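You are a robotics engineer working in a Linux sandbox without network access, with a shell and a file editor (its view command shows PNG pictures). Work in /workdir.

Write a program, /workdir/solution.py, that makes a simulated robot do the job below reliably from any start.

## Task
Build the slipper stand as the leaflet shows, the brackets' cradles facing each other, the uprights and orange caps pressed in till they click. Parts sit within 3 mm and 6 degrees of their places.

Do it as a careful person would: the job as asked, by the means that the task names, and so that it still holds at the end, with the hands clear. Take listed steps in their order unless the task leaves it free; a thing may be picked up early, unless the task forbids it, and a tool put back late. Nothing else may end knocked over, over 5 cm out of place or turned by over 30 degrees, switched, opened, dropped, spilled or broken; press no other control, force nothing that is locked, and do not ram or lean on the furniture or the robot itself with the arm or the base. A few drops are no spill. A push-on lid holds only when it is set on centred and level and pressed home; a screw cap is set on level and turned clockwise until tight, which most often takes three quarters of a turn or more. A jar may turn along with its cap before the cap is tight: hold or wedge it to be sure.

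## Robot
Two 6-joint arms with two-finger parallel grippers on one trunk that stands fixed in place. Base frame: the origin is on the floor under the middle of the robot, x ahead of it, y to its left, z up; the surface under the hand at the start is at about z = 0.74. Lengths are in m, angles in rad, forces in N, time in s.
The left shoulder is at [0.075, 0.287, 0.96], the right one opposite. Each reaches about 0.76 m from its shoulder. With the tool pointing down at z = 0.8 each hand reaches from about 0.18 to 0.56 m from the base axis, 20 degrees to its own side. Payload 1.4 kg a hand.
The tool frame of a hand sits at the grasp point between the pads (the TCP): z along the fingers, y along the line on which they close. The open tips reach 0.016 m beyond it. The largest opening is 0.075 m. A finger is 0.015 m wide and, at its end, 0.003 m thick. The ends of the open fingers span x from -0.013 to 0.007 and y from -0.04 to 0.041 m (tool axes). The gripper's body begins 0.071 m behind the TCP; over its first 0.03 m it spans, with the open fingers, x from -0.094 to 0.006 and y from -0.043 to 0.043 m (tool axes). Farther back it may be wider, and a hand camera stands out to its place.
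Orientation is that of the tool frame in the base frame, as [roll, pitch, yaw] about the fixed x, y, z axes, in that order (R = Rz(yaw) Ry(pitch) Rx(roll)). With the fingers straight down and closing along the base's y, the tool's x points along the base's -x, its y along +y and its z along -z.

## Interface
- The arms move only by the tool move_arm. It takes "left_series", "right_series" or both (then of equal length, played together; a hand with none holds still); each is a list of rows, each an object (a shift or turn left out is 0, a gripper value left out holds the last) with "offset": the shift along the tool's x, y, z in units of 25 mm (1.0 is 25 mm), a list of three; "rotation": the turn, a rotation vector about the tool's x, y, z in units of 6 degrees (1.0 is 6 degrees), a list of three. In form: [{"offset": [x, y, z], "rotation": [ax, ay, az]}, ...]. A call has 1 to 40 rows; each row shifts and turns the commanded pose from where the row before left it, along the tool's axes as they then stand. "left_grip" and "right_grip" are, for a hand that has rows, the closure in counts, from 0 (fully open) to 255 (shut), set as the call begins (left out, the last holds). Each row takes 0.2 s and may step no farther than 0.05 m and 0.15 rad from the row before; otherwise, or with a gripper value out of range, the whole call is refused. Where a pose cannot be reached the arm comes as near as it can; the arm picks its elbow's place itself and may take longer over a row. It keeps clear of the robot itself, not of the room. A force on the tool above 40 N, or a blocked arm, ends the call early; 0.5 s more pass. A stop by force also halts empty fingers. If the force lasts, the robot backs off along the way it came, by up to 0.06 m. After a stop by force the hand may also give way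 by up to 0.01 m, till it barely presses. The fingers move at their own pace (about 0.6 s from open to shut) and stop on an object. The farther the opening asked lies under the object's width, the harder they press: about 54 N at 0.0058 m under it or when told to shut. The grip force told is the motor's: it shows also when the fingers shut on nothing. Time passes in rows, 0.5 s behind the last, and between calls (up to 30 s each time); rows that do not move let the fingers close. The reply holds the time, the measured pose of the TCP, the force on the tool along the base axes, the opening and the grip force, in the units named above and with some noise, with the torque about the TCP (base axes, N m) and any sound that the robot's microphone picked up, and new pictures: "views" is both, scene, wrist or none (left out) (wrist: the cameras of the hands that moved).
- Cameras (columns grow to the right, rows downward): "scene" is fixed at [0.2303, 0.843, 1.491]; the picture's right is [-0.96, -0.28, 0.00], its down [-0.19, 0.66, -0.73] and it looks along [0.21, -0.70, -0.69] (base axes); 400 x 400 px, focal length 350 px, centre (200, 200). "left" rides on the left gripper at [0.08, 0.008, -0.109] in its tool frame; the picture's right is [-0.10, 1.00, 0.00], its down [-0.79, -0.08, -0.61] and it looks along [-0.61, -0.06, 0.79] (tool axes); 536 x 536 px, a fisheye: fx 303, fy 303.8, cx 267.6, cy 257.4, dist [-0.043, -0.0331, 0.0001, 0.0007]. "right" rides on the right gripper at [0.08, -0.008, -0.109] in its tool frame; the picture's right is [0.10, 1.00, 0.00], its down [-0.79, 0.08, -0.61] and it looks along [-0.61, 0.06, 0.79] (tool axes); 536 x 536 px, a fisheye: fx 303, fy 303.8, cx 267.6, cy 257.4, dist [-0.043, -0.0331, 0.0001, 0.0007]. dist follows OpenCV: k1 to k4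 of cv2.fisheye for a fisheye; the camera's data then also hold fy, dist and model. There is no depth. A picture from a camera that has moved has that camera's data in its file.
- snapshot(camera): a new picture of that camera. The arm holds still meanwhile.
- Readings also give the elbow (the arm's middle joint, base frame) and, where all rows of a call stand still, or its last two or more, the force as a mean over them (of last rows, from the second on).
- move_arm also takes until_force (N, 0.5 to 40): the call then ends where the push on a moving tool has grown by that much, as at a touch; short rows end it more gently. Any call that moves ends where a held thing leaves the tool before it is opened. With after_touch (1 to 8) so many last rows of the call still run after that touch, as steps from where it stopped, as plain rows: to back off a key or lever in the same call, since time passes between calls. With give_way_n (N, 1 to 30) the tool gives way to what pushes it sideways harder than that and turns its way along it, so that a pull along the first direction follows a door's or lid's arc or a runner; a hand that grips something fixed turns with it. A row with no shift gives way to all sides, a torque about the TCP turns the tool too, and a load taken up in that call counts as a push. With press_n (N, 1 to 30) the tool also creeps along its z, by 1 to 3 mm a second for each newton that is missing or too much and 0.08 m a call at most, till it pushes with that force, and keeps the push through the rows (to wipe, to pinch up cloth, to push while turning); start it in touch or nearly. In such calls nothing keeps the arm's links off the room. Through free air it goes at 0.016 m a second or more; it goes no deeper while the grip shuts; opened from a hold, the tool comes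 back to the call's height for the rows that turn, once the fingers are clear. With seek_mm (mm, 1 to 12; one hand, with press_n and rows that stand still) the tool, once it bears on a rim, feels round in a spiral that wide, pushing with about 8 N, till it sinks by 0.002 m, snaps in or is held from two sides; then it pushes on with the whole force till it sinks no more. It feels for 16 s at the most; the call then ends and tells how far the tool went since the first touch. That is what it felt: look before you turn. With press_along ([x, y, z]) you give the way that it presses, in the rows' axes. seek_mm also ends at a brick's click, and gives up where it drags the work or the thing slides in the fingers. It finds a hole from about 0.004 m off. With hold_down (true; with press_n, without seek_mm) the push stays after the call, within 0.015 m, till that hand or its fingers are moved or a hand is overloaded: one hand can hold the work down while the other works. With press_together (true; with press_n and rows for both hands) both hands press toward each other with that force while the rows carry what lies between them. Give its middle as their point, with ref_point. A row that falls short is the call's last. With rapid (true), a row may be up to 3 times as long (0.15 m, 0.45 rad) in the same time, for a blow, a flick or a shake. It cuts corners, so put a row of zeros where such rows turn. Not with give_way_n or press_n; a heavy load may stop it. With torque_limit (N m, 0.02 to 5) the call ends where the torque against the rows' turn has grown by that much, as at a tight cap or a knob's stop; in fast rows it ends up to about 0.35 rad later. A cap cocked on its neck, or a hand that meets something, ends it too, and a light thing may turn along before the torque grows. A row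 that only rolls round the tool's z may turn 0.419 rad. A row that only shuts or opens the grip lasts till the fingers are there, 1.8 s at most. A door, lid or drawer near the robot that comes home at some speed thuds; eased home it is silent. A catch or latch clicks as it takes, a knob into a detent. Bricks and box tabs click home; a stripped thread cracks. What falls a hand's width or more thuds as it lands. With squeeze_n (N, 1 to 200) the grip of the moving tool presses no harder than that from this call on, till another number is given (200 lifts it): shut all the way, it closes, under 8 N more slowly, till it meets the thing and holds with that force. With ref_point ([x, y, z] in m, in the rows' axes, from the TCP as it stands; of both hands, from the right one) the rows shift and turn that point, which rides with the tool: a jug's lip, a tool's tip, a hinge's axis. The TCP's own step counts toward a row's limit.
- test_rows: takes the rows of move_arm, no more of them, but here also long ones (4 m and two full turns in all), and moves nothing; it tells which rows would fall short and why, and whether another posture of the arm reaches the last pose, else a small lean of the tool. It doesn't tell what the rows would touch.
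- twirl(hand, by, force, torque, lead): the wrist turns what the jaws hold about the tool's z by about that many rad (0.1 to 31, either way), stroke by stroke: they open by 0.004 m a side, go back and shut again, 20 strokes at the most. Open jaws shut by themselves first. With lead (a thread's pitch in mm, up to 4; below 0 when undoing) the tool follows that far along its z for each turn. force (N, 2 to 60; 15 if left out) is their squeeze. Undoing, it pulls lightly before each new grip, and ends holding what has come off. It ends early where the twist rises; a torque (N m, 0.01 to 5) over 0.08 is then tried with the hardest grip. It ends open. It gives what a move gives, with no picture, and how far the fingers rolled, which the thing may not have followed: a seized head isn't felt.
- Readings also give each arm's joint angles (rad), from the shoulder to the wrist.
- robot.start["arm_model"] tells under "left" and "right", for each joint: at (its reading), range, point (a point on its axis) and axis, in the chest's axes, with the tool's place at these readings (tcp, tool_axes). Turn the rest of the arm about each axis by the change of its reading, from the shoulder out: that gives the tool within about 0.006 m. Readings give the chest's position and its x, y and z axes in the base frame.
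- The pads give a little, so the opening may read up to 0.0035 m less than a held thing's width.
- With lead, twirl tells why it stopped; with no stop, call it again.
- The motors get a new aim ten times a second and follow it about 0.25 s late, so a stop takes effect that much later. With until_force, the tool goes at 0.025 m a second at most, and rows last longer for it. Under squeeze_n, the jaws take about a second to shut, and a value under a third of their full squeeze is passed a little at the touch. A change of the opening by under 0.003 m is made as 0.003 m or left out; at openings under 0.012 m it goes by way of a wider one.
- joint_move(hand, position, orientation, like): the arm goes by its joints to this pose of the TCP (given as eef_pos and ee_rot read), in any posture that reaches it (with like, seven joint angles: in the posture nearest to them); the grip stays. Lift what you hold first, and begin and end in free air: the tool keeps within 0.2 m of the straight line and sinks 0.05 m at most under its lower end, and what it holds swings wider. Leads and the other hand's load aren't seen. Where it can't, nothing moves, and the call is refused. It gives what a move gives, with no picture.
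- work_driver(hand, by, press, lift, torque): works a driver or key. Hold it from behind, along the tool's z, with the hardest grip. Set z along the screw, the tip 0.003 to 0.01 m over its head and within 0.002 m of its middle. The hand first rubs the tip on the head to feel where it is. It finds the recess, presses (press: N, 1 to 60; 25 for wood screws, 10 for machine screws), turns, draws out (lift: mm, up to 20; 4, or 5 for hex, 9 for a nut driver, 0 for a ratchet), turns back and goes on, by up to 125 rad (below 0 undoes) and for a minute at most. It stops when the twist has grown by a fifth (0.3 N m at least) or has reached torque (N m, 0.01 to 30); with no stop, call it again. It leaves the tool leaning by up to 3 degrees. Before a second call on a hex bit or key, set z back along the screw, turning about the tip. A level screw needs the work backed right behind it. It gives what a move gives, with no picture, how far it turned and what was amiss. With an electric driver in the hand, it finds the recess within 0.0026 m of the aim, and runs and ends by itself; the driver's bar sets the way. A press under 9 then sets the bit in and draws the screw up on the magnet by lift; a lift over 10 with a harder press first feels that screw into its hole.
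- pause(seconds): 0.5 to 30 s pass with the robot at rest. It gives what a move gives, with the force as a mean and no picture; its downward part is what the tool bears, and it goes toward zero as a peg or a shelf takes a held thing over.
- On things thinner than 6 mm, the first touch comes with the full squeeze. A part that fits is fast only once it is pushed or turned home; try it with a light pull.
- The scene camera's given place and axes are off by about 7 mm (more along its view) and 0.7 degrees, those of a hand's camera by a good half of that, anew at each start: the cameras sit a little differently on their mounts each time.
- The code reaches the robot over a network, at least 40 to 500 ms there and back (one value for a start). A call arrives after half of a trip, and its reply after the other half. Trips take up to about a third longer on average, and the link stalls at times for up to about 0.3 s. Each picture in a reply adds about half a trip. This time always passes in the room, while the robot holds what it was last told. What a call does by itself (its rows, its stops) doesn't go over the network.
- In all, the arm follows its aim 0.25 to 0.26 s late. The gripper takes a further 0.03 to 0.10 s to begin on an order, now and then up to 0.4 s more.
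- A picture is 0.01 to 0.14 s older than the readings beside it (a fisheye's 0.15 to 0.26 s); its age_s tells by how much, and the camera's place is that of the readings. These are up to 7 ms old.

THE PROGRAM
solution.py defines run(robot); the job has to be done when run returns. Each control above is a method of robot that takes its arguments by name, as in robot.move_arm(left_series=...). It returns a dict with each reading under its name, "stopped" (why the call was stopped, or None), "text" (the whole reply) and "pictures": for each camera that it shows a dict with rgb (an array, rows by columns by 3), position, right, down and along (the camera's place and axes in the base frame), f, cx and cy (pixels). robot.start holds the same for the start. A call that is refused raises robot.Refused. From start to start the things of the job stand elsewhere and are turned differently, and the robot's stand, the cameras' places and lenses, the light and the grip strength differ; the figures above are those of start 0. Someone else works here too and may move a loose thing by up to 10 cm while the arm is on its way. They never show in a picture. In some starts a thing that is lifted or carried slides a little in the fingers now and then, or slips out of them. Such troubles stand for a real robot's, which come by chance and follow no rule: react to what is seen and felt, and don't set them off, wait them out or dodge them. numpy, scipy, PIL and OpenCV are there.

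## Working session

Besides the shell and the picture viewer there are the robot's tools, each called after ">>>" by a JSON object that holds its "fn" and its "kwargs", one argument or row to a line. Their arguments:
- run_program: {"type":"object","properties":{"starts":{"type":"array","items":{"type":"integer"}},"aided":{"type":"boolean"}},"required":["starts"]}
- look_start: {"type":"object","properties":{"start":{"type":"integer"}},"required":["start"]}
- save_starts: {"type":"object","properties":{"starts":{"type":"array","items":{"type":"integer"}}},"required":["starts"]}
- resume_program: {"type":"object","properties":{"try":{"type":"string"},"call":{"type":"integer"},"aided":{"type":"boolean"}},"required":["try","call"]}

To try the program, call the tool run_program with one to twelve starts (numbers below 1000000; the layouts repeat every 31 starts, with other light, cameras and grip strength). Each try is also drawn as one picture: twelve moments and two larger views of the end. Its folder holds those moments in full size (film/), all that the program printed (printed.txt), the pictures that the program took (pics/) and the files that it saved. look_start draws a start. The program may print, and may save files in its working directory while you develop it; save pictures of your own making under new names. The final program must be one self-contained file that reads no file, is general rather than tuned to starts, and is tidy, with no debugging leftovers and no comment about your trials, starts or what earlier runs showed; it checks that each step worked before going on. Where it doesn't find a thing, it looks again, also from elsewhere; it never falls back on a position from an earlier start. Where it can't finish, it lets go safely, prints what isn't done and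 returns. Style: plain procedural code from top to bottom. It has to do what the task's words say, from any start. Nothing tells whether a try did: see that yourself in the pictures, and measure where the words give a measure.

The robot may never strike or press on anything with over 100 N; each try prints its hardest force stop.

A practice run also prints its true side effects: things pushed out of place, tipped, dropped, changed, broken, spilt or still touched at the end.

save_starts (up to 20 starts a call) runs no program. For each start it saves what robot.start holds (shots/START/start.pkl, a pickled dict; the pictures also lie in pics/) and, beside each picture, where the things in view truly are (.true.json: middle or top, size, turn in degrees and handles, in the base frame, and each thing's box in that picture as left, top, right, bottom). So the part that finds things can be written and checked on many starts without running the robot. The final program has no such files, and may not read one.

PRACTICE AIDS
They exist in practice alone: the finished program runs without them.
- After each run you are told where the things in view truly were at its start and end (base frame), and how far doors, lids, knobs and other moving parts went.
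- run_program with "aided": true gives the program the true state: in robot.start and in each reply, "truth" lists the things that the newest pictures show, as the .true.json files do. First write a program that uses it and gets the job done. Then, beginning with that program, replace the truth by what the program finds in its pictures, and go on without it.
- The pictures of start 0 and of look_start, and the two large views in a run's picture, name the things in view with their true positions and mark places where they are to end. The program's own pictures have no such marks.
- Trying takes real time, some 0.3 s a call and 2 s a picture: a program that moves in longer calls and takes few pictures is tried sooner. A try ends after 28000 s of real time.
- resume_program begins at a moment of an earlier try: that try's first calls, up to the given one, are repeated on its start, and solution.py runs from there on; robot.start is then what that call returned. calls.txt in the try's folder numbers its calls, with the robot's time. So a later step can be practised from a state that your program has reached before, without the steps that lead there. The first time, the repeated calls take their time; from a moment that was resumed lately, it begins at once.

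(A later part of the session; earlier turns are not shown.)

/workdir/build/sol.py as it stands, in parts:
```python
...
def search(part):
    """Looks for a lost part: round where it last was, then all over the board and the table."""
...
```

```bash
cd /workdir && cat src/5_look.py src/7_search.py
```

```text
# ---------------------------------------------------------------- looking

def scene_picture(reply):
    """The scene camera's view, and its likeness picture without the arms."""
    view = new_view(reply['pictures']['scene'])
    hidden = np.zeros(view['rgb'].shape[:2], np.uint8)
    for arm in ARMS.values():
        F = frames(arm, arm['q'])
        line = [F[1][:3, 3], F[2][:3, 3], F[3][:3, 3], F[4][:3, 3], F[6][:3, 3] - 0.03 * F[6][:3, 2]]
        for point in carry(inv(view['camera']), np.vstack([np.linspace(a, b, 8) for a, b in zip(line, line[1:])])):
            if point[2] > 0.1:
                radius = int(0.065 * view['focal'][0] / point[2])
                cv2.circle(hidden, project(view, point).astype(int).tolist(), radius, 1, -1)
    return view, likeness(view, hidden > 0)


def find_board(view, image):
    """The board's pose in the base frame, from the scene camera, and how well it agrees with the picture."""
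    best = np.array([0.45, 0.06, 0])
    for step, counts, blur in ((0.02, (9, 12, 3), 3), (0.005, (4, 4, 4), 1.5)):
        eye = carry(inv(pose((best[0], best[1], 0.752), Z * best[2])), [view['camera'][:3, 3]])[0]
        ways = unit(grid(np.arange(-0.2, 0.22, 0.018), np.arange(-0.48, 0.5, 0.018), [0]) - eye)
        depth, stuff, _ = cast([(BOARD, np.eye(4)), (SHAPES['bottom'], pose(STAND_X * X))], eye, ways)
        tries = best + grid(*(np.arange(-n, n + 1) for n in counts)) * (step, step, 3 * step)
        boards = pose(tries * (1, 1, 0) + 0.752 * Z, tries * Z)
        pixels = project(view, carry(inv(view['camera']) @ boards, eye + np.minimum(depth, 1.5)[:, None] * ways))
        scores = agreement(cv2.GaussianBlur(image, (0, 0), blur), pixels, stuff)
        best = tries[scores.argmax()]
    return boards[scores.argmax()], scores.max()


def new_part(kind, T=None):
    """A part has a pose (None while it is lost) or an arm that holds it. What stands on the bottom rides with it.
    A fresh part has been made sure of; a firm one sits in a holder and serves as a landmark."""
    PARTS.append(dict(kind=kind, number=len(PARTS) + 1, pose=T, arm=None, hold=None, taken=None, rides=kind == 'bottom',
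                      done=kind == 'bottom', fresh=T is not None, firm=T is not None, clicked=False, doubted=False,
                      seen=(0, 0), last=np.array([0, -0.33, 0]), ghost=None, searches=0, losses=0, presses=0, stops=[]))


def place_of(part):
    return part['pose'] if part['arm'] is None else tool_of(part['arm']) @ part['hold']


def hand_bodies(arm):
    T = tool_of(arm)
    return [(FINGERS[side], T @ pose(Y * side * arm['width'] / 2)) for side in (-1, 1)] + [(PALM, T)]


def known_bodies():
    """The board and the parts by their numbers; lost ones have no shape."""
    return [(BOARD, np.eye(4))] + [([], np.eye(4)) if p['pose'] is None else (SHAPES[p['kind']], place_of(p))
                                   for p in PARTS]


def measure_mount(arm, view):
    """Learns from the outlines of the fingers how the camera sits on the hand."""
    def mount(errors):
        return twist(errors[..., 12:18])

    view['camera'], doubt = camera_of(arm, arm['q']), doubt_of(arm, mount, arm['doubt'])
    reaches = (20, 14, 10, 6, 4, 3) if doubt[2, 2] > 0.002 ** 2 else (6, 4, 3)
    twists, after, _, found = fit([view], hand_bodies(arm), [0, 1], [([0, 1, 2], view['camera'], doubt)], reaches)
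    if found.sum() > 60:
        learn(arm, mount, untwist(inv(twist(twists[0]))), doubt, after)
        arm['mount_checks'] += 1


def rough_match(view, bodies, own, pivot, doubt):
    """The twist of the bodies about a pivot with which the picture's dark and wooden areas agree best."""
    pixels = grid(np.arange(4, 536, 7.), np.arange(4, 536, 7.))
    ways, camera = rays(view, pixels), view['camera']
    hidden = (cast(own, camera[:3, 3], ways @ camera[:3, :3].T)[1] > 0) | ~in_picture(view, pixels)
    hidden = cv2.dilate(hidden.reshape(76, 76).T.astype(np.uint8), np.ones((3, 3), np.uint8))
    image = likeness(view, cv2.resize(hidden, view['rgb'].shape[1::-1], interpolation=cv2.INTER_NEAREST) > 0)
    best, scatter = np.zeros(6), doubt
    for blur in (6, 4, 2.5, 1.5):
        eye, blurred = inv(shifted(pivot, best)) @ camera, cv2.GaussianBlur(image, (0, 0), blur)
        ways = rays(view, RANDOM.uniform(0, 536, (2500, 2))) @ eye[:3, :3].T
        depth, stuff, _ = cast(bodies, eye[:3, 3], ways)
        points, stuff = carry(inv(pivot), eye[:3, 3] + depth[:, None] * ways)[stuff > 0], stuff[stuff > 0]
        for _ in range(3):
            tries = RANDOM.multivariate_normal(best, scatter, 120)
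            scores = agreement(blurred, project(view, carry(inv(camera) @ pivot @ twist(tries), points)), stuff)
            elite = tries[np.argsort(scores - 0.001 * (tries @ inv(doubt) * tries).sum(1))[-20:]]
            best, scatter = elite.mean(0), 0.3 * scatter + 1.1 * np.cov(elite.T)
    return best


def leeway(part):
    """The pivot and the covariance of the small moves that a part may have made. A held one may sag."""
    if part['arm'] is not None:
        tool = tool_of(part['arm'])
        lever, down = norm((place_of(part) - tool)[:2, 3]), tool[2, :3] * (1, 0, 1)
        doubt = spread((0.5, 0.8, 0.5), (0.6, 0.25 + 12 * lever + (part['kind'] == 'bracket'), 0.6))
        return tool, doubt + np.pad(np.outer(down, down), (0, 3)) * 0.0015 ** 2
    T = part['pose']
    if part['kind'] == 'bottom':
        return T, spread((0.5, 0.5, 0.01), (0.003, 0.003, 0.15))
    if part['kind'] == 'tube' and T[2, 2] > 0.9:
        return pose(T[:3, 3] - 0.065 * T[:3, 2]), spread((0.6, 0.6, 0.6 if part['firm'] else 3), (0.7, 0.7, 0.01))
    if part['kind'] == 'rod' and (part['rides'] or part['firm']):
        return pose(T[:3, 3]), spread((1, 1, 0.3), (0.1, 0.1, 0.3))
    if part['kind'] == 'bracket' and part['rides']:
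        return T, spread((0.7, 0.7, 3), (0.5, 1.5, 0.3))
    return pose(T[:3, 3]), spread(1.5, 1) if part['rides'] else spread((3, 3, 0.5), (0.5, 0.5, 2))


def tried(part, T, pivot, doubt, views, reaches):
    """Fits a part to the views from a pose. Returns a score, the new pose, and the outline points expected and found."""
    bodies, number = known_bodies(), part['number']
    bodies[number] = SHAPES[part['kind']], T
    twists, _, count, found = fit(views, bodies, [number], [([number], pivot, doubt)], reaches)
    T = shifted(pivot, twists[0]) @ T
    corners = carry(T, np.vstack([s['corners'] for s in SHAPES[part['kind']]]))
    sunk = -clearance(np.pad(corners, ((0, 0), (0, 1)))[None], [(BOARD[:1] + ROOM[:1], np.eye(4))])[0][0]
    return found[number] - (0.55 + 100 * max(sunk - 0.002, 0)) * count[number], T, (count[number], found[number])


def is_missing(part):
    count, found = part['seen']
    return count > 12 and found < 0.5 * count


def stand_seen():
    """How many outline points of the stand, as far as it is built, were last expected and found."""
    return np.sum([p['seen'] for p in PARTS if p['rides'] and p['firm']], 0)


def locate(arm, view, watched=()):
    """Finds where the camera truly is, and with it the stand, the watched parts and what the hand holds.

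    Till the picture agrees well with what is known, it searches ever wider."""
    def camera(errors):
        return camera_of(arm, arm['q'], errors)

    if arm['held'] is not None:
        arm['held']['hold'] = arm['held']['taken']
    view['camera'], view['hand'], bodies = camera(arm['errors']), hand_bodies(arm), known_bodies()
    world = [0] + [p['number'] for p in PARTS if p['arm'] is None]
    known = [0] + [p['number'] for p in PARTS if p['firm']]
    watched = [p for p in PARTS if p['arm'] is arm or any(p is w for w in watched) and p['pose'] is not None]
    groups = [([p['number'] for p in PARTS if p['rides']], *leeway(PARTS[0]))]
    groups += [([p['number']], *leeway(p)) for p in watched]
    use = sorted(set(known + [p['number'] for p in watched]))
    new, best = not arm['located'], (0,)
    for scale, enough in ((1, 0.9), (3, 0.78), (4, 0.72), (5, 0.7), (10, 0))[2 * new:]:
        widened = arm['doubt'] + (scale - 1) ** 2 / 250 * FIRST_DOUBT * (np.arange(24) < 12)
        doubt, rough = doubt_of(arm, camera, widened), np.zeros(6)
        if scale > 3:
            own = [b for k, b in enumerate(bodies) if k not in world] + view['hand']
            rough = rough_match(view, [bodies[k] for k in world], own, view['camera'], doubt)
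        turn = shifted(view['camera'], rough)
        moved = [(s, turn @ T if k in world else T) for k, (s, T) in enumerate(bodies)]
        pivots = [(members, turn @ pivot if members[0] in world else pivot, c * (scale ** 2 if members[0] == 1 else 1))
                  for members, pivot, c in groups]
        twists, after, count, found = fit([view], moved, use, [(world, view['camera'], doubt)] + pivots,
                                          (16, 12, 9, 7, 5, 3, 2.5)[0 if scale in (3, 5) else 3:])
        share = found[known].sum() / max(count[known].sum(), 80)
        if share > best[0] + 0.01 * scale:
            best = share, widened, twist(twists[0]) @ twist(rough), doubt, after, twists[1:], count, found
        if best[0] > enough:
            break
    view['share'] = best[0]
    if best[0] < (0.68 if new else 0.55):
        return False
    _, arm['doubt'], move, doubt, after, twists, count, found = best
    learn(arm, camera, untwist(inv(move)), doubt, after)
    view['camera'], view['hand'], arm['located'] = camera(arm['errors']), hand_bodies(arm), True
    for (members, pivot, _), six in list(zip(groups, twists))[::-1]:
        for part in (PARTS[k - 1] for k in members):
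            part['seen'] = count[part['number']], found[part['number']]
            if found[members].sum() > 0.45 * count[members].sum():
                key, move = ('pose', shifted(pivot, six)) if part['arm'] is None else ('hold', twist(six))
                part[key] = move @ part[key]
    return True


def follow_slip(part, view):
    """A held part that isn't seen well where it was taken may have slid or swung in the fingers."""
    count, found = part['seen']
    if found < 0.75 * count:
        tool, doubt = leeway(part)
        doubt, T = 4 * doubt + spread((1.5, 0.1, 1.5), (0.5, 2, 0.5)), tool @ part['taken']
        score, T, seen = max((tried(part, pose(-drop * Z) @ T, tool, doubt, [view], reaches) for drop in (0, 0.005)
                              for reaches in ((10, 7, 5, 3, 2.5), (24, 17, 12, 8, 5, 3, 2.5))), key=first)
        if score > max(found - 0.45 * count + 2, 0.1 * seen[0]):
            part.update(hold=inv(tool) @ T, taken=inv(tool) @ T, seen=seen)


def follow_stand(arm, view, watched):
    """A stand that isn't seen where it was may have been pushed; says whether the view found it elsewhere."""
    riders, bodies, start = [p for p in PARTS if p['rides']], known_bodies(), PARTS[0]['pose']
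    numbers, places = [p['number'] for p in riders], [p['pose'] for p in riders]
    own = view['hand'] + [bodies[p['number']] for p in PARTS if p['arm'] is arm]
    ground = [box((-0.17, 0.17), (-0.23, 0.23), (TABLE_TOP, 0), WOOD)]
    for distance in (15, 30, 50, 50):
        doubt = spread((distance, distance, 0.01), (0.003, 0.003, distance / 5))
        rough = shifted(start, rough_match(view, [bodies[k] for k in numbers] + [(ground, start)], own, start, doubt))
        moved = [(s, rough @ T if k in numbers else T) for k, (s, T) in enumerate(bodies)]
        twists, _, count, found = fit([view], moved, numbers, [(numbers, rough @ start, doubt / 25)], (16, 12, 9, 7, 5, 3))
        if found.sum() > max(0.55 * count.sum(), 30):
            for part, T in zip(riders, places):
                part['pose'] = shifted(rough @ start, twists[0]) @ rough @ T
            if locate(arm, view, watched) and stand_seen()[1] > max(0.68 * stand_seen()[0], 40):
                return True
    for part, T in zip(riders, places):
        part['pose'] = T
    return False


def look(arm, *watched):
    view = new_view(arm['robot'].snapshot(camera=arm['hand'])['pictures'][arm['hand']])
    arm['doubt'] = arm['doubt'] + np.diag(np.pad(BACKLASH, (18, 0)) ** 2 / 4)
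    if arm['held'] is None and arm['mount_checks'] < 3 and arm['width'] < 0.04:
        measure_mount(arm, view)
    view['sure'] = locate(arm, view, watched)
    view['stand'] = view['sure'] and stand_seen()[1] > 0.5 * (stand_seen()[0] - 20)
    if arm['located'] and not view['stand'] and follow_stand(arm, view, watched):
        view.update(sure=True, stand=True)
    if view['sure'] and arm['held'] is not None:
        follow_slip(arm['held'], view)
    return view


# ---------------------------------------------------------------- searching

LEAST_SCORE = {'cap': 6, 'bracket': 25, 'rod': 20, 'tube': 12}


def evidence(view, kind):
    """A picture of how much each pixel looks like a part of this kind that is not accounted for, weighted by,
    and with, a second that is 0 where the view can't tell."""
    camera, pixels = view['camera'], grid(np.arange(1.5, 536, 4), np.arange(1.5, 536, 4))[:, ::-1]
    bodies = known_bodies() + view['hand']
    stuff = cast(bodies, camera[:3, 3], rays(view, pixels) @ camera[:3, :3].T)[1]
    stuff = (stuff * in_picture(view, pixels)).reshape(134, 134).astype(np.uint8).repeat(4, 0).repeat(4, 1)
    around = cv2.medianBlur(view['rgb'].astype(np.uint8), 51).astype(np.float32)
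    light, warm, red = np.subtract(tones(view['rgb']), tones(around))
    alike = {'cap': (ORANGE,), 'bracket': BLACK + (HOLE, METAL)}.get(kind, (METAL, DARK, HOLE, PLASTIC, LIT))
    hidden = cv2.dilate(np.isin(stuff, alike + (UNKNOWN, HAND)).astype(np.uint8), np.ones((9, 9), np.uint8)) > 0
    if kind == 'cap':
        value = red / 0.1 - 0.3
    elif kind == 'bracket':
        closed = cv2.morphologyEx(cv2.blur(tones(view['rgb'])[0], (3, 3)), cv2.MORPH_CLOSE, np.ones((101, 101)))
        value = (closed - tones(view['rgb'])[0] - 0.3) / 0.3
    else:
        value = np.select([np.isin(stuff, (WOOD, PEG)), stuff == CLOTH], [-warm / 0.07, light / 0.6], np.abs(light) / 0.2)
    return (np.dstack([np.clip(value, 0, 1), np.ones_like(value)]) * ~hidden[..., None]).astype(np.float32)


def lines(tries):
    """Poses whose x axes are lines, from rows of place, heading and slope."""
    return pose(tries[..., :3], tries[..., 3:4] * Z) @ spin(Y, tries[..., 4])


def support(kind, views, images, tries):
    """How well the views bear out a part along each of the lines: it is seen all along, and not past its ends."""
    half = HALF_LENGTHS[kind]
    points = np.outer(np.r_[np.linspace(-half, half, 13) * 0.85, -half - 0.012, half + 0.012], X)
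    total = 0
    for view, image in zip(views, images):
        total = total + sample(image, project(view, carry(inv(view['camera']) @ lines(tries), points)))
    seen = (total[..., 0] + 0.05) / (total[..., 1] + 0.3)
    return seen[:, :-2].mean(1) - 0.12 * seen[:, -2:].sum(1) - 0.1 * tries[:, 4] ** 2 - 10 * (tries[:, 2] - 0.015) ** 2


def candidates(kind, views):
    """The lines along which a part of this kind most likely lies."""
    images, seeds = [evidence(view, kind) for view in views], []
    for view, image in zip(views, images):
        likely = np.argwhere(cv2.blur(image[..., 0], (5, 5)) > 0.5)[:, ::-1]
        if len(likely):
            eye, ways = view['camera'][:3, 3], rays(view, RANDOM.choice(likely, 2000)) @ view['camera'][:3, :3].T
            seeds += [eye + ways * (RANDOM.uniform(-0.005, 0.045, (2000, 1)) - eye[2]) / np.minimum(ways[:, 2:], -0.1)]
    if not seeds:
        return []
    tries = np.vstack(seeds)
    tries = np.c_[tries, RANDOM.uniform(0, np.pi, len(tries)), np.zeros(len(tries))]
    tries[:, :3] += lines(tries)[:, :3, 0] * RANDOM.uniform(-0.7, 0.7, (len(tries), 1)) * HALF_LENGTHS[kind]
    images = [cv2.GaussianBlur(image, (0, 0), 5) for image in images]
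    scores, found = support(kind, views, images, tries), []
    while len(found) < 4 and scores.max() > 0.25:
        best = tries[scores.argmax()]
        scatter = np.diag([0.008, 0.008, 0.008, 0.06, 0.08 * (kind != 'cap')]) ** 2
        for _ in range(10):
            near = RANDOM.multivariate_normal(best, scatter, 150)
            elite = near[np.argsort(support(kind, views, images, near))[-25:]]
            best, scatter = elite.mean(0), 0.4 * scatter + np.cov(elite.T)
        found.append(lines(best))
        for T in (found[-1], lines(tries[scores.argmax()])):
            scores[(np.abs(carry(inv(T), tries[:, :3])) < (HALF_LENGTHS[kind] + 0.01, 0.02, 1)).all(1)] = 0
    return found


def ways_to_lie(kind, line):
    """The poses that a part may have along a line, each with the covariance of its error."""
    if kind != 'cap':
        middle = pose((0, 0, -0.019 * (kind == 'bracket')))
        rests = RESTS[kind][:1 if kind == 'tube' else 4]
        return [(line @ spin(Z, yaw) @ pose(turn=untwist(rest)[3:]) @ middle, spread((8, 5, 4), (5, 2, 2)))
                for rest in rests for yaw in (0, np.pi)[:1 if kind == 'rod' else 2]]
    depth, stuff, _ = cast(known_bodies(), line[:3, 3] + 0.01 * Z, -Z[None])
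    ground = pose(line[:3, 3] + (0.01 - depth[0]) * Z)
    if stuff[0] == HOLE:
        return [(ground @ pose(0.0085 * Z), spread((3, 3, 2), 0.5))]
    return [(ground @ spin(Z, yaw) @ rest, spread((3, 3, 0.5), (0.5, 0.5, 15 * rest[0, 2] + 0.01)))
            for rest in RESTS[kind] for yaw in np.arange(8 if rest[0, 2] > 0.1 else 1) * np.pi / 4]


def identify(part, line, views):
    """The score and the pose of a part near a line that fits the views best. Upside down counts as less likely."""
    def scored(T, doubt, reaches):
        score, T, _ = tried(part, T, pivot, doubt, views, reaches)
        return score * (0.6 if kind == 'bracket' and T[2, 2] < -0.7 else 1), T

    views = [v for v in views if in_picture(v, project(v, carry(inv(v['camera']), line[None, :3, 3]))[0], -40)]
    kind = part['kind']
    pivot, results = pose(line[:3, 3]) if kind == 'cap' else line, [(0, line, spread(1, 1))]
    for T, doubt in ways_to_lie(kind, line) if views else ():
        best = scored(T, doubt, (8, 4, 3) if kind == 'cap' else (16, 11, 7, 4))
        for six in RANDOM.multivariate_normal(np.zeros(6), 0.5 * doubt, 0 if kind == 'cap' else 5):
            best = max(best, scored(shifted(pivot, six) @ best[1], doubt, (5, 3)), key=first)
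        results.append((*best, doubt))
    results = [scored(T, doubt, (4, 3, 2.5)) if score > 0 else (0, T) for score, T, doubt in sorted(results, key=first)[-4:]]
    return max(results, key=first)


def line_of(kind, T):
    """The line along which a part in this pose lies."""
    middle, long = carry(T, [0.019 * Z * (kind == 'bracket')])[0], unit((T @ inv(RESTS[kind][0]))[:3, 0])
    return lines(np.r_[middle, np.arctan2(long[1], long[0]), -np.arcsin(long[2])])


def view_of(point, distance, variety=0):
    """A picture of a point, as a list of one or none, by the hand that is better placed for it."""
    for farther, more in ((0, 0), (0, 2), (0.09, 2)):
        ways = [(*viewpoint(arm, point, distance + farther, variety + more), arm)
                for arm in ARMS.values() if arm['held'] is None]
        cost, T, arm = min(ways, key=lambda way: way[0] + 0.5 * way[2]['parked'])
        if np.isfinite(cost) and travel(arm, T, 0.03):
            view = look(arm)
            if view['sure']:
                return [view]
    return []


def lose(part):
    part.update(last=place_of(part)[:3, 3] * (1, 1, 0), ghost=part['pose'] if part['arm'] is None else None, pose=None,
                arm=None, done=False, rides=False, firm=False, searches=0, losses=part['losses'] + 1)


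def empty_places(kind):
    """The places in the stand, and the tubes' holders, in which no known part is."""
    places = [seat_pose(seat) for seat in final_seats(kind)] + [pose((x, y, 0.075)) for x, y in HOLDERS if kind == 'tube']
    taken = np.array([p['pose'][:3, 3] for p in PARTS if p['pose'] is not None])
    return [T for T in places if norm(taken - T[:3, 3], axis=1).min() > 0.02]


def pick_out(views):
    """Finds what it can of the lost parts in the views."""
    for kind in LEAST_SCORE:
        lost = [p for p in PARTS if p['kind'] == kind and p['pose'] is None]
        for part in lost:
            results = []
            for line in candidates(kind, views) + [line_of(kind, T) for T in empty_places(kind)]:
                results.append(identify(part, line, views))
                if results[-1][0] > 3 * LEAST_SCORE[kind]:
                    break
            score, T = max(results, key=first, default=(0, None))
            if score < LEAST_SCORE[kind] * (np.clip(part['losses'] / 2, 1, 2) if part['searches'] < 2 else 1):
                break
            part.update(pose=T, ghost=None, fresh=False)


def search(part):
    """Looks for a lost part: round where it last was, then all over the board and the table."""
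    last, views = np.clip(part['last'], (-0.1, -0.4, 0), (0.1, 0.38, 0)), []
    part['searches'] += 1
    points = grid((-0.08, 0.09), np.linspace(-0.42, 0.38, 6), [0])
    for point in [last + 0.05 * Y, last - 0.05 * Y, *points[np.argsort(norm(points - last, axis=1))]]:
        views += view_of(point, 0.28, 1)
        if len(views) > 1:
            pick_out(sorted(views, key=lambda view: norm(view['camera'][:2, 3] - point[:2]))[:3])
        if part['pose'] is not None:
            return True
    part['ghost'] = None
    return False


def inspect(part):
    """Makes sure from near by how a part lies. One that stands upright is seen from two sides."""
    kind = part['kind']
    line = line_of(kind, part['pose'])
    reach = 0.5 * HALF_LENGTHS[kind] * line[:3, 0] + 0.02 * RANDOM.normal(size=3) * (1, 1, 0)
    middle = line[:3, 3]
    if abs(line[2, 0]) > 0.7:
        middle, reach = middle - 0.07 * X, 0.06 * Y
    views = [v for side in (-1, 1) for v in view_of(middle + side * reach, 0.17 if kind == 'cap' else 0.22, 1.5)]
    if not views:
        return
    score, T, _ = tried(part, part['pose'], *leeway(part), views, (7, 5, 3, 2.5))
    part['pose'], line = None, line_of(kind, part['pose'])
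    score, found = max((score * (1.5 if part['rides'] else 1), T), identify(part, line, views), key=first)
    part.update(pose=found if score > LEAST_SCORE[kind] else T, fresh=True, firm=False)
    if score <= LEAST_SCORE[kind]:
        lose(part)
        pick_out(views)
```

```bash
cd /workdir && python dev/lg.py 018_start9 88 132 | cut -c1-230 | head -120; ls runs/018_start9; cat dev/lg.py; cat dev/y1.py; cat dev/log.py
```

```text
88 settle [2.6 1.3 -6.4 0.2 0.1 -0.1] -> [-1.8 -1.2 -0.3 -0.3 0.5 -0.4] n 4
90 R 0.93 jump [0.2 -0.1 -0.7] stand [-0.1 0.1 0] | tube4 52/53 [0.1 0.5 0 -0.3 0 0] tube4 ERR[0 0.7 0.8] y-90.0 t0 S[0.2 0.5 0]
91 PICK w 0.0118
92 R 0.93 jump [-0.1 0.5 -0.5] stand [0 0.1 0] | tube4 69/71 [-0.5 -0.1 -0.4 0.1 0 -0.1] tube4 ERR[0.2 0.1 2] y-90.0 t1 S[0.1 0.5 0]
94 travel right 10s miss [0.6 0.5 -4.4] q [69 53 49 31 1 -2] w 0.0118
95 R 0.87 jump [4 -4.6 -8.1] stand [0.5 -1.5 0] | tube4 41/45 [0.3 0.1 0.2 -0.1 0 0.1] tube4 ERR[0.1 -0.7 0.4] y-10.0 t2 S[0.7 -0.9 0]
96 TEXT move_arm stopped in row 4 (right hand): the arm was blocked; the commanded pose is now the measured one
96 RESYNC right [12 -40 14 -32 -16 17]
98 R 0.86 jump [0 -0.3 -0.4] stand [0.1 -0.1 0] | tube4 42/46 [0 0 0 0.1 0 0] tube4 ERR[0.8 -1.2 1.2] y-10.0 t1 S[0.8 -1.1 0]
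99 TEXT move_arm stopped in row 1 (right hand): the arm was blocked; the commanded pose is now the measured one
99 RESYNC right [2 -34 -1 -30 -1 10]
101 TEXT move_arm stopped in row 1 (right hand): the arm was blocked; the commanded pose is now the measured one
101 RESYNC right [0 -34 0 -28 0 14]
103 TEXT move_arm stopped in row 1 (right hand): the arm was blocked; the commanded pose is now the measured one
103 RESYNC right [0 -34 0 -26 0 12]
105 TEXT move_arm stopped in row 1 (right hand): the arm was blocked; the commanded pose is now the measured one
105 RESYNC right [-1 -34 0 -25 0 12]
106 settle [1.7 6.1 6.3 1.4 -0.4 -0.3] -> [1 3.1 5 0.8 -0.2 -0.1] n 8 False
120 lower (-0.8 1.0 -23.4) (-1.4 0.9 -23.5) (-0.6 -0.3 -24.2) (0.8 -0.8 -24.5) (0.1 -0.7 -24.2) (0.8 -1.0 -24.2) (0.1 0.7 -19.1) (0.1 0.7 -16.1) (0.2 0.1 -12.8) (0.6 0.4 -8.0) (0.6 -0.3 -6.0) (0.8 -0.3 -2.3) (1.7 -0.9 -2.3) (0.9 -
121 push 5 -2.2 2.3 0.6 | 9 -2.9 1.3 0.1
122 PRESS False
123 TEXT move_arm heard: snap
123 push 13 -1.1 -1.9 -2.2
123 PRESS
124 push 0 7.5 -2 1
124 PUT
125 push 0 -0.2 0.1 0
127 TEXT move_arm stopped in row 8 (right hand): the arm was blocked; the commanded pose is now the measured one
127 RESYNC right [-7 -53 -7 13 -4 -8]
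129 R 0.90 jump [-0.4 -0.5 -0.9] stand [0.1 0.1 0] | tube4 80/86 [0.2 0.1 0.8 0.1 0 0] tube4 ERR[0.3 -1.8 0.8] y-10.0 t0 S[0.9 -1.9 0]
129 MOVED tube4 clicked fresh
129 PLAN tube3 right cost 11.1 grasp [0 -1 -12 -93 -133 -16] to [125 -151 101 0 0 0] final cpu 1
131 travel right 17s miss [0.3 -0.7 0.8] q [-14 30 99 56 -15 53] w 0.0278
132 R 0.78 jump [2.3 -0.1 -0.3] stand [0 0 0] | tube3 30/46 [0.2 0.1 0 0 0.2 0] tube3 ERR[0.2 0.1 0] y-90.0 t0 S[0.9 -1.9 0]
calls.txt
dbg.pkl
film
film.png
log.txt
pics
printed.txt
solution.py
# lg.py RUN [from [to]] [grep regex]: condensed log
import sys,glob,re
run=glob.glob(f'/workdir/runs/{sys.argv[1]}')[0]
a=int(sys.argv[2]) if len(sys.argv)>2 else 0; b=int(sys.argv[3]) if len(sys.argv)>3 else 9999
pat=sys.argv[4] if len(sys.argv)>4 else '.'
out=[]
for l in open(run+'/log.txt'):
    m=re.match(r'\[(\d+) (\d+)s\] (.*)',l)
    if not m: out.append(l.rstrip()); continue
    n=int(m[1]); t=m[3]
    if not a<=n<=b or not re.search(pat,t) or 'CHECKPOINT' in t: continue
    t=re.sub(r'\s+',' ',t).replace('[ ','[').replace(' ]',']').replace('-0. ','0 ').replace('-0.]','0]').replace('. ',' ').replace('.]',']').strip()
    t=t.replace('[0 0 0 0 0 0]','').replace(' True','').replace('look right','R').replace('look left','L')
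    if t.startswith('truth'): t=re.sub(r'@\[.*?\]','',t); out[-1:]=[(out[-1] if out else '')+' '+t[6:].replace('| stand ERR','S')]; continue
    if t.startswith('push') and out and ' push' in out[-1]: out[-1]+=' | '+re.sub(r'moved \[(\S+ \S+ \S+).*',r'\1',t[5:]); continue
    if t.startswith('push'): t=re.sub(r'moved \[(\S+ \S+ \S+).*',r'\1',t)
    out.append(f'{n} {t}'[:260])
print('\n'.join(out))
LIMITS = dict(tube=700, bracket=600, rod=600, cap=800)
@wrap('fit_all')
def _fit_all(old, kind):
    checkpoint(kind + ('' if kind not in DBG['checks'] else '_again')); DBG['limit'] = (DBG['t'] or 0) + LIMITS[kind]; DBG['kind'] = kind
    return old(kind)
@wrap('get_bearings')
def _get_bearings(old, robot):
    if 'STATE' in globals(): DBG['t'] = robot.start.get('time_s', 0); return restore_state(STATE, robot)
    if 'truth' in robot.start:
        DBG['truth'] = robot.start['truth']
        rod = min((t for t in DBG['truth'] if 'rod' in t['name']), key=lambda t: t['centre'][1])
        DBG['board'] = np.array(rod['centre']) - (0, 0.221, 0.016)
    old(robot)
@wrap('run')
def _run(old, robot):
    try: old(Proxy(robot))
    except Exception as e: say(traceback.format_exc() if str(e) != 'too long' else 'TOO LONG'); print(traceback.format_exc()[-300:] if str(e) != 'too long' else 'too long at ' + DBG['kind'])
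    dump()
_final = run
def run(robot): return _final(robot)
def true_offset(part):
    """estimated minus true centre, mm"""
    if 'board' not in DBG or part['pose'] is None: return ''
    kind = part['kind']; c = carry(place_of(part), [{'bracket': (0, -0.0006, 0.02025), 'cap': (0, 0, -0.00375), 'bottom': (0, 0, 0.023)}.get(kind, (0, 0, 0))])[0]
    L = [t for t in DBG.get('truth', []) if kind in t['name']]
    if not L: return '(unseen)'
    t = min(L, key=lambda t: norm(np.array(t['centre']) - DBG['board'] - c))
    return 'ERR%s@%s y%s t%s' % (mm(c + DBG['board'] - t['centre']), mm(np.array(t['centre']) - DBG['board']).round().astype(int), t['yaw'], t['tilt'])
def name(p): return '%s%d' % (p['kind'], p['number'])
@wrap('look')
def _look(old, arm, *watched):
    v = old(arm, *watched)
    ps = [p for p in PARTS if p['arm'] is arm or any(p is w for w in watched)]
    if ps and 'board' in DBG: say('   truth', *[name(p) + ' ' + true_offset(p) for p in ps], '| stand', true_offset(PARTS[0])[:19])
    return v
@wrap('settle')
def _settle(old, arm, goal, point, slack, *k):
    n = DBG['n']; m = mm(miss_of(arm, goal, point)); r = old(arm, goal, point, slack, *k)
    say('  settle', m, '->', mm(miss_of(arm, goal, point)), 'n', DBG['n'] - n, r); return r
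@wrap('lower')
def _lower(old, arm, goal, tip, slack, depth):
    DBG['trace'] = (goal, tip, []); r = old(arm, goal, tip, slack, depth)
    say('  lower', ' '.join(DBG.pop('trace')[2]), 'end', mm(miss_of(arm, goal, tip)), 'F', arm['force']); return r
@wrap('nudge')
def _nudge(old, arm, miss, point, slack):
    r = old(arm, miss, point, slack)
    if 'trace' in DBG: DBG['trace'][2].append('(%.1f %.1f %.1f)' % tuple(mm(miss_of(arm, *DBG['trace'][:2]))[:3]))
    return r
@wrap('push')
def _push(old, arm, force, point):
    T = tool_of(arm); r = old(arm, force, point); say('  push', str(force) + '!' * (not r), 'moved', -mm(miss_of(arm, T, point)), 'F', arm['force'], 'w', arm['width']); return r
@wrap('travel')
def _travel(old, arm, goal, opening=None):
    t = DBG['t']; r = old(arm, goal, opening)
    say('  travel', arm['hand'], r, '%.0fs' % (DBG['t'] - t), 'miss', mm(miss_of(arm, goal, np.zeros(3)))[:3], 'q', (arm['q'] / DEG).round().astype(int), 'w', arm['width']); return r
@wrap('best_move')
def _best_move(old, parts, goal):
    t = time.process_time(); m = old(parts, goal)
    say('PLAN', name(m['part']), m['arm']['hand'], 'cost %.1f' % m['cost'], 'grasp', six(m['grasp']).round().astype(int), 'to', six(seat_pose(m['seat'])).round().astype(int), 'final' * m['seat']['final'], 'cpu %.0f' % (time.process_time() - t))
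    return m
@wrap('make_move')
def _make_move(old, move):
    checkpoint('move%d' % len(DBG['checks'])); old(move); say('MOVED', name(move['part']), 'clicked' * move['part']['clicked'], 'fresh' * move['part']['fresh']); dump()
    late()
for _f in ('pick', 'put', 'press', 'search', 'press_home'):
    def _g(old, *a, _f=_f, **k):
        r = old(*a, **k); say(_f.upper(), r, *(['w', a[0]['width']] if _f == 'pick' else [])); return r
    wrap(_f)(_g)
@wrap('lose')
def _lose(old, part):
    old(part); say('LOST', name(part))
@wrap('pick_out')
def _pick_out(old, views):
    lost = [p for p in PARTS if p['pose'] is None]; t = time.process_time(); old(views)
    say('PICK_OUT', len(views), 'cpu %.0f' % (time.process_time() - t), *['%s %s;' % (name(p), None if p['pose'] is None else six_(p['pose'])) for p in lost])
@wrap('inspect')
def _inspect(old, part):
    old(part); say('INSPECT', name(part), str(DEBUG[-1][:3]).replace('np.float64', ''), true_offset(part))
def begin(robot):
    robot = Proxy(robot)
    if 'STATE' in globals(): restore_state(STATE, robot); return robot
    if 'truth' in robot.start:
        DBG['truth'] = robot.start['truth']
        rod = min((t for t in DBG['truth'] if 'rod' in t['name']), key=lambda t: t['centre'][1])
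        DBG['board'] = np.array(rod['centre']) - (0, 0.221, 0.016)
    get_bearings(robot)
    return robot
@wrap('survey')
def _survey(old, kind):
    DBG['sv'] = []; r = old(kind); say('SURVEY', kind, r, *DBG.pop('sv')); return r
@wrap('tried')
def _tried(old, part, *a):
    r = old(part, *a)
    if 'sv' in DBG: DBG['sv'].append('%s %d/%d' % (name(part), r[2][1], r[2][0]))
    return r
@wrap('feel')
def _feel(old, part, view, rise):
    T = place_of(part); old(part, view, rise); say('  feel', mm(place_of(part)[:3, 3] - T[:3, 3]), true_offset(part))
@wrap('lay_down')
def _lay_down(old, arm, seat):
    old(arm, seat); p = arm['held']; say('  laid', mm(miss_of(arm, seat_pose(seat) @ inv(p['hold']), carry(p['hold'], [TIPS['rod']])[0])), 'F', arm['force'])
def late():
    if DBG['t'] > DBG.get('limit', 9999): raise Exception('too long')
@wrap('view_of')
def _view_of(old, *a):
    late(); return old(*a)
@wrap('resync')
def _resync(old, arm):
    say('RESYNC', arm['hand'], ((arm['aim'] - arm['q']) * 1000).round()); old(arm)
```

```bash
cd /workdir && sed -n 94,100p runs/018_start9/calls.txt | cut -c1-200; ls runs/018_start9/film; python dev/lg.py 018_start9 270 300 | cut -c1-250; grep -h "travel" runs/01[3678]_start*/log.txt | python -c "
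import sys,re
import numpy as np
rows=[]
for l in sys.stdin:
    m=re.search(r'travel (\w+) (\w+).*q \[(.*?)\]',l)
    q=list(map(int,m[3].split()))
    s=1 if m[1]=='right' else -1
    rows.append([s*q[0]]+q[1:]+[s])
r=np.array(rows); r=r[np.argsort(-r[:,0])]
print(len(r)); print(r[:40])
"
```

```text
94 192.7 s move_arm
95 192.9 s snapshot
96 195.1 s move_arm
97 196.0 s joint_move
98 196.1 s snapshot
99 197.8 s move_arm
100 198.7 s joint_move
00_0s.png
01_50s.png
02_105s.png
03_178s.png
04_251s.png
05_349s.png
06_481s.png
07_685s.png
08_916s.png
09_1133s.png
10_1323s.png
11_1475s.png
273 lower (1.2 0.3 -4.9) (0.2 -0.0 -2.8) (0.7 -0.0 -0.2) (0.5 0.2 0.2) (0.4 0.3 0.5) end [0.4 0.3 0.5 0.2 -0.4 0] F [-3.2 -3.5 11.5]
273 PUT
274 push 0 0.7 -0.7 0.9
277 R 0.72 jump [-0.6 1.2 -0.4] stand [0 0 0] | bracket10 419/463 [-0.4 0.8 0.4 0 0.1 0.1] bracket10 ERR[0.1 -0.8 0.6] y-125.0 t0 S[-0.2 -1.1 0]
277 MOVED bracket10 fresh
277 PLAN bracket10 left cost 13.2 grasp [-1 -2 19 0 170 0] to [31 150 156 0 0 0] final cpu 0
280 travel left 22s miss [14.5 8.5 -9.6] q [-58 53 60 58 -2 -23] w 0.037
281 L 0.82 jump [1.1 0.5 -1.3] stand [-0.1 0.4 -0.1] | bracket10 277/298 [-0.4 0.3 0 -0.1 0.1 -0.2] bracket10 ERR[-0.3 -0.6 0.6] y-125.0 t0 S[-0.3 -0.7 0]
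283 L 0.83 jump [-0.2 -0.3 0.2] stand [0 0 0] | bracket10 303/321 [0 0 0 -0.1 0.1 0] bracket10 ERR[-0.3 -0.6 0.7] y-125.0 t0 S[-0.3 -0.7 0]
289 TEXT move_arm stopped in row 1 (left hand): the force on the tool passed its limit at 42 N (the readings are from after the stop); the commanded pose is now the measured one
289 RESYNC left [91 258 51 -274 -225 64]
291 settle [16.7 6.4 -23 0.7 -0.8 1] -> [-7.7 9.1 -23.8 2 0.1 -1] n 7 False
295 settle [-7.3 8.8 -29.8 2 0.1 -1] -> [-3.4 5.9 -21.6 0.3 -0.2 -0.1] n 4 False
296 TEXT move_arm stopped in row 1 (left hand): the force on the tool passed its limit at 52 N (the readings are from after the stop); the commanded pose is now the measured one
296 RESYNC left [-5 254 120 -108 28 1]
299 PICK False w 0.0372
299 MOVED bracket10
299 PLAN bracket10 left cost 17.4 grasp [24 -2 19 0 170 0] to [31 150 156 0 0 0] final cpu 0
1503
[[ 78  30  92  62 -59  85  -1]
 [ 78  28  88  64 -49  82  -1]
 [ 78  31  91  62 -60  84  -1]
 [ 70  17  91  69  27 -95   1]
 [ 69  53  49  31   1  -2   1]
 [ 67  58  47  24  -4  -1   1]
 [ 66  27  90  67 -47  91  -1]
 [ 66  57  41  43   1  -1   1]
 [ 66  51  65  30  -5  -9  -1]
 [ 65  64  36  26   0   1   1]
 [ 65  52  70  31 -43 -56  -1]
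 [ 64  58  57   5   0   1   1]
 [ 64  55  62  28  29  34  -1]
 [ 64  64  52  15   4  -1  -1]
 [ 63  55  60  36  -2  -5  -1]
 [ 63  40  91  47  10 -99   1]
 [ 63  33 100  18  13   1  -1]
 [ 63  48  73  31  -6 -12  -1]
 [ 62  45  82  62   3 -17   1]
 [ 62  36  70  40  -3   3   1]
 [ 62  45  83  63   4 -17   1]
 [ 62  36  69  40  -3   3   1]
 [ 62  37  69  41  -3   3   1]
 [ 62  53  58  20  -1  -4   1]
 [ 62  36  69  40  -3   3   1]
 [ 62  53  57  20  -1  -3   1]
 [ 62  58  55  35   0  -5  -1]
 [ 61  46  63  30   2   4   1]
 [ 61  46  82  62   3 -17   1]
 [ 61  45  83  61   3 -17   1]
 [ 61  46  83  62   4 -17   1]
 [ 61  46  82  62   3 -17   1]
 [ 61  43  61  31   2   4   1]
 [ 61  40  78  71  14 -38   1]
 [ 61  40  86  46   3   1  -1]
 [ 61  50  59  30   2   4   1]
 [ 61  46  82  62   4 -17   1]
 [ 61  53  69  21 -13 -16  -1]
 [ 61  45  82  62   4 -17   1]
 [ 60  44  64  28  -3  -3   1]]
```

```bash
cd /workdir && sed -n 278,300p runs/018_start9/calls.txt | tr '\n' ';' ; python dev/lg.py 018_start9 250 272 | cut -c1-200; cat dev/see.py | head -40; ls runs/018_start9/pics | sed -n 60,100p | tr '\n' ' '
```

```text
278 497.9 s move_arm;279 506.6 s move_arm;280 511.2 s move_arm;281 511.3 s snapshot;282 513.7 s move_arm;283 513.9 s snapshot;284 515.9 s move_arm;285 516.7 s move_arm;286 517.5 s move_arm;287 518.3 s move_arm;288 519.2 s move_arm;289 520.2 s move_arm;290 521.1 s joint_move;291 521.9 s move_arm;292 522.7 s move_arm;293 523.6 s move_arm;294 524.4 s move_arm;295 525.2 s move_arm;296 526.1 s move_arm;297 527.0 s joint_move;298 528.4 s move_arm;299 530.7 s move_arm;300 539.7 s move_arm;250 travel right 3s miss [-3.5 -1.3 -1.7] q [15 41 75 59 -8 74] w 0.0302
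251 R 0.78 jump [0.8 -0.7 -0.4] stand [0.1 -0.8 0.3]
251 INSPECT bracket10 [([36, -217, 0, 0, 0, 10, 0, 10, 0], 192.5), ([35, -216, 40, 0, 0, -10, 0, 10, 0], 64.1), ([36, -221, 0, 0, 1, 10, 0, -10, 1], 9.5)] ERR[0.6 -0.8 -0.2]@[35 -216 20] y-90.0 t0
251 PLAN bracket10 right cost 26.1 grasp [21 -13 39 -110 110 30] to [-45 -217 0 0 0 -35] cpu 5
252 travel right 15s miss [-1.5 -0.7 -0.5] q [22 24 107 31 -24 -66] w 0.0382
253 R 0.77 jump [-0.9 -0.2 1.3] stand [-0.2 0.1 -0.1] | bracket10 363/460 [0 0.7 0.3 0.1 0.2 0.1] bracket10 ERR[0.6 -0.2 0.1] y-90.0 t0 S[0.2 -1.4 0]
255 R 0.81 jump [-0.1 0 0.4] stand [0 0.1 0] | bracket10 340/462 [0.1 0.1 0.3 0.2 0.1 0.1] bracket10 ERR[0.8 -0.1 0.3] y-90.0 t0 S[0.2 -1.3 0]
257 settle [-1.4 0.6 -3.1 -0.1 0 0.3] -> [1.2 -0.6 0.9 0.1 -0.5 -0.1] n 1
260 settle [1.2 0.9 -4.9 0.1 -0.5 -0.1] -> [0.3 0 0.6 -0.1 -0.4 -0.3] n 3
262 R 0.92 jump [0.1 -0.2 0.3] stand [0 0.1 0] | bracket10 320/450 [-1.3 0.3 0.1 0.3 0 -0.1] bracket10 ERR[0.4 0.1 0.5] y-90.0 t0 S[0.1 -1.2 0]
263 PICK w 0.0196
264 R 0.84 jump [0.2 0.1 -1] stand [-0.1 0 0] | bracket10 307/412 [-0.2 -0.3 0.4 0.5 -0.9 -0.2] bracket10 ERR[0.8 -0.9 0.2] y-90.0 t1 S[0 -1.2 0]
265 travel right 7s miss [3 2 3.6] q [32 7 141 -1 -10 -21] w 0.0196
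266 R 0.76 jump [-0.3 0.3 0.9] stand [-0.2 0.1 -0.1] | bracket10 398/456 [-0.1 0 0 0.1 -0.2 0] bracket10 ERR[-0.4 -0.4 0.7] y-125.0 t0 S[-0.2 -1.1 0]
268 R 0.75 jump [0.3 0.2 0.2] stand [-0.1 0 0] | bracket10 308/456 [-0.2 0 0 0 -0.1 0] bracket10 ERR[0.5 0 0.7] y-125.0 t0 S[-0.2 -1.1 0]
268 settle [1.7 0.4 -1.4 0 -0.5 0.1] -> [1.7 0.4 -1.4 0 -0.5 0.1] n 0
# see.py RUN n n n ... [-k scale] : overlay of looks -> v/a.png
import sys; sys.path.insert(0,'/workdir/dev')
from rv import *
if os.path.exists('/workdir/v/a.png'): os.remove('/workdir/v/a.png')
D=load(sys.argv[1]); ims=[]
args=sys.argv[2:]; zoomed='z' in args; raw='raw' in args
for n in [int(a) for a in args if a.isdigit()]:
    arm,v=at(D,n); print(n,arm['hand'],'%.2f'%v['share'],[(p['kind'],p['number'],p['seen']) for p in PARTS if p['arm'] is arm])
    B=known_bodies(); k=3 if zoomed else 1
    im=plain(v,k) if raw else overlay(v,B+hand_bodies(arm),list(range(len(B))),k)
    if zoomed:
        p=arm['held']; c=carry(place_of(p),[TIPS[p['kind']]])[0] if p else tool_of(arm)[:3,3]
        im=crop(v,im,c,80,k)
    ims.append(im)
while len(ims)>3 and len(ims)%3: ims.append(0*ims[0])
cv2.imwrite('/workdir/v/a.png',np.vstack([np.hstack(ims[i:i+3]) for i in range(0,len(ims),3)]))
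166_right.png 168_right.json 168_right.png 170_right.json 170_right.png 173_right.json 173_right.png 189_right.json 189_right.png 191_right.json 191_right.png 193_right.json 193_right.png 202_right.json 202_right.png 204_right.json 204_right.png 208_right.json 208_right.png 210_right.json 210_right.png 230_right.json 230_right.png 234_right.json 234_right.png 237_left.json 237_left.png 241_right.json 241_right.png 243_right.json 243_right.png 246_right.json 246_right.png 248_right.json 248_right.png 253_right.json 253_right.png 255_right.json 255_right.png 258_right.json 258_right.png 
```

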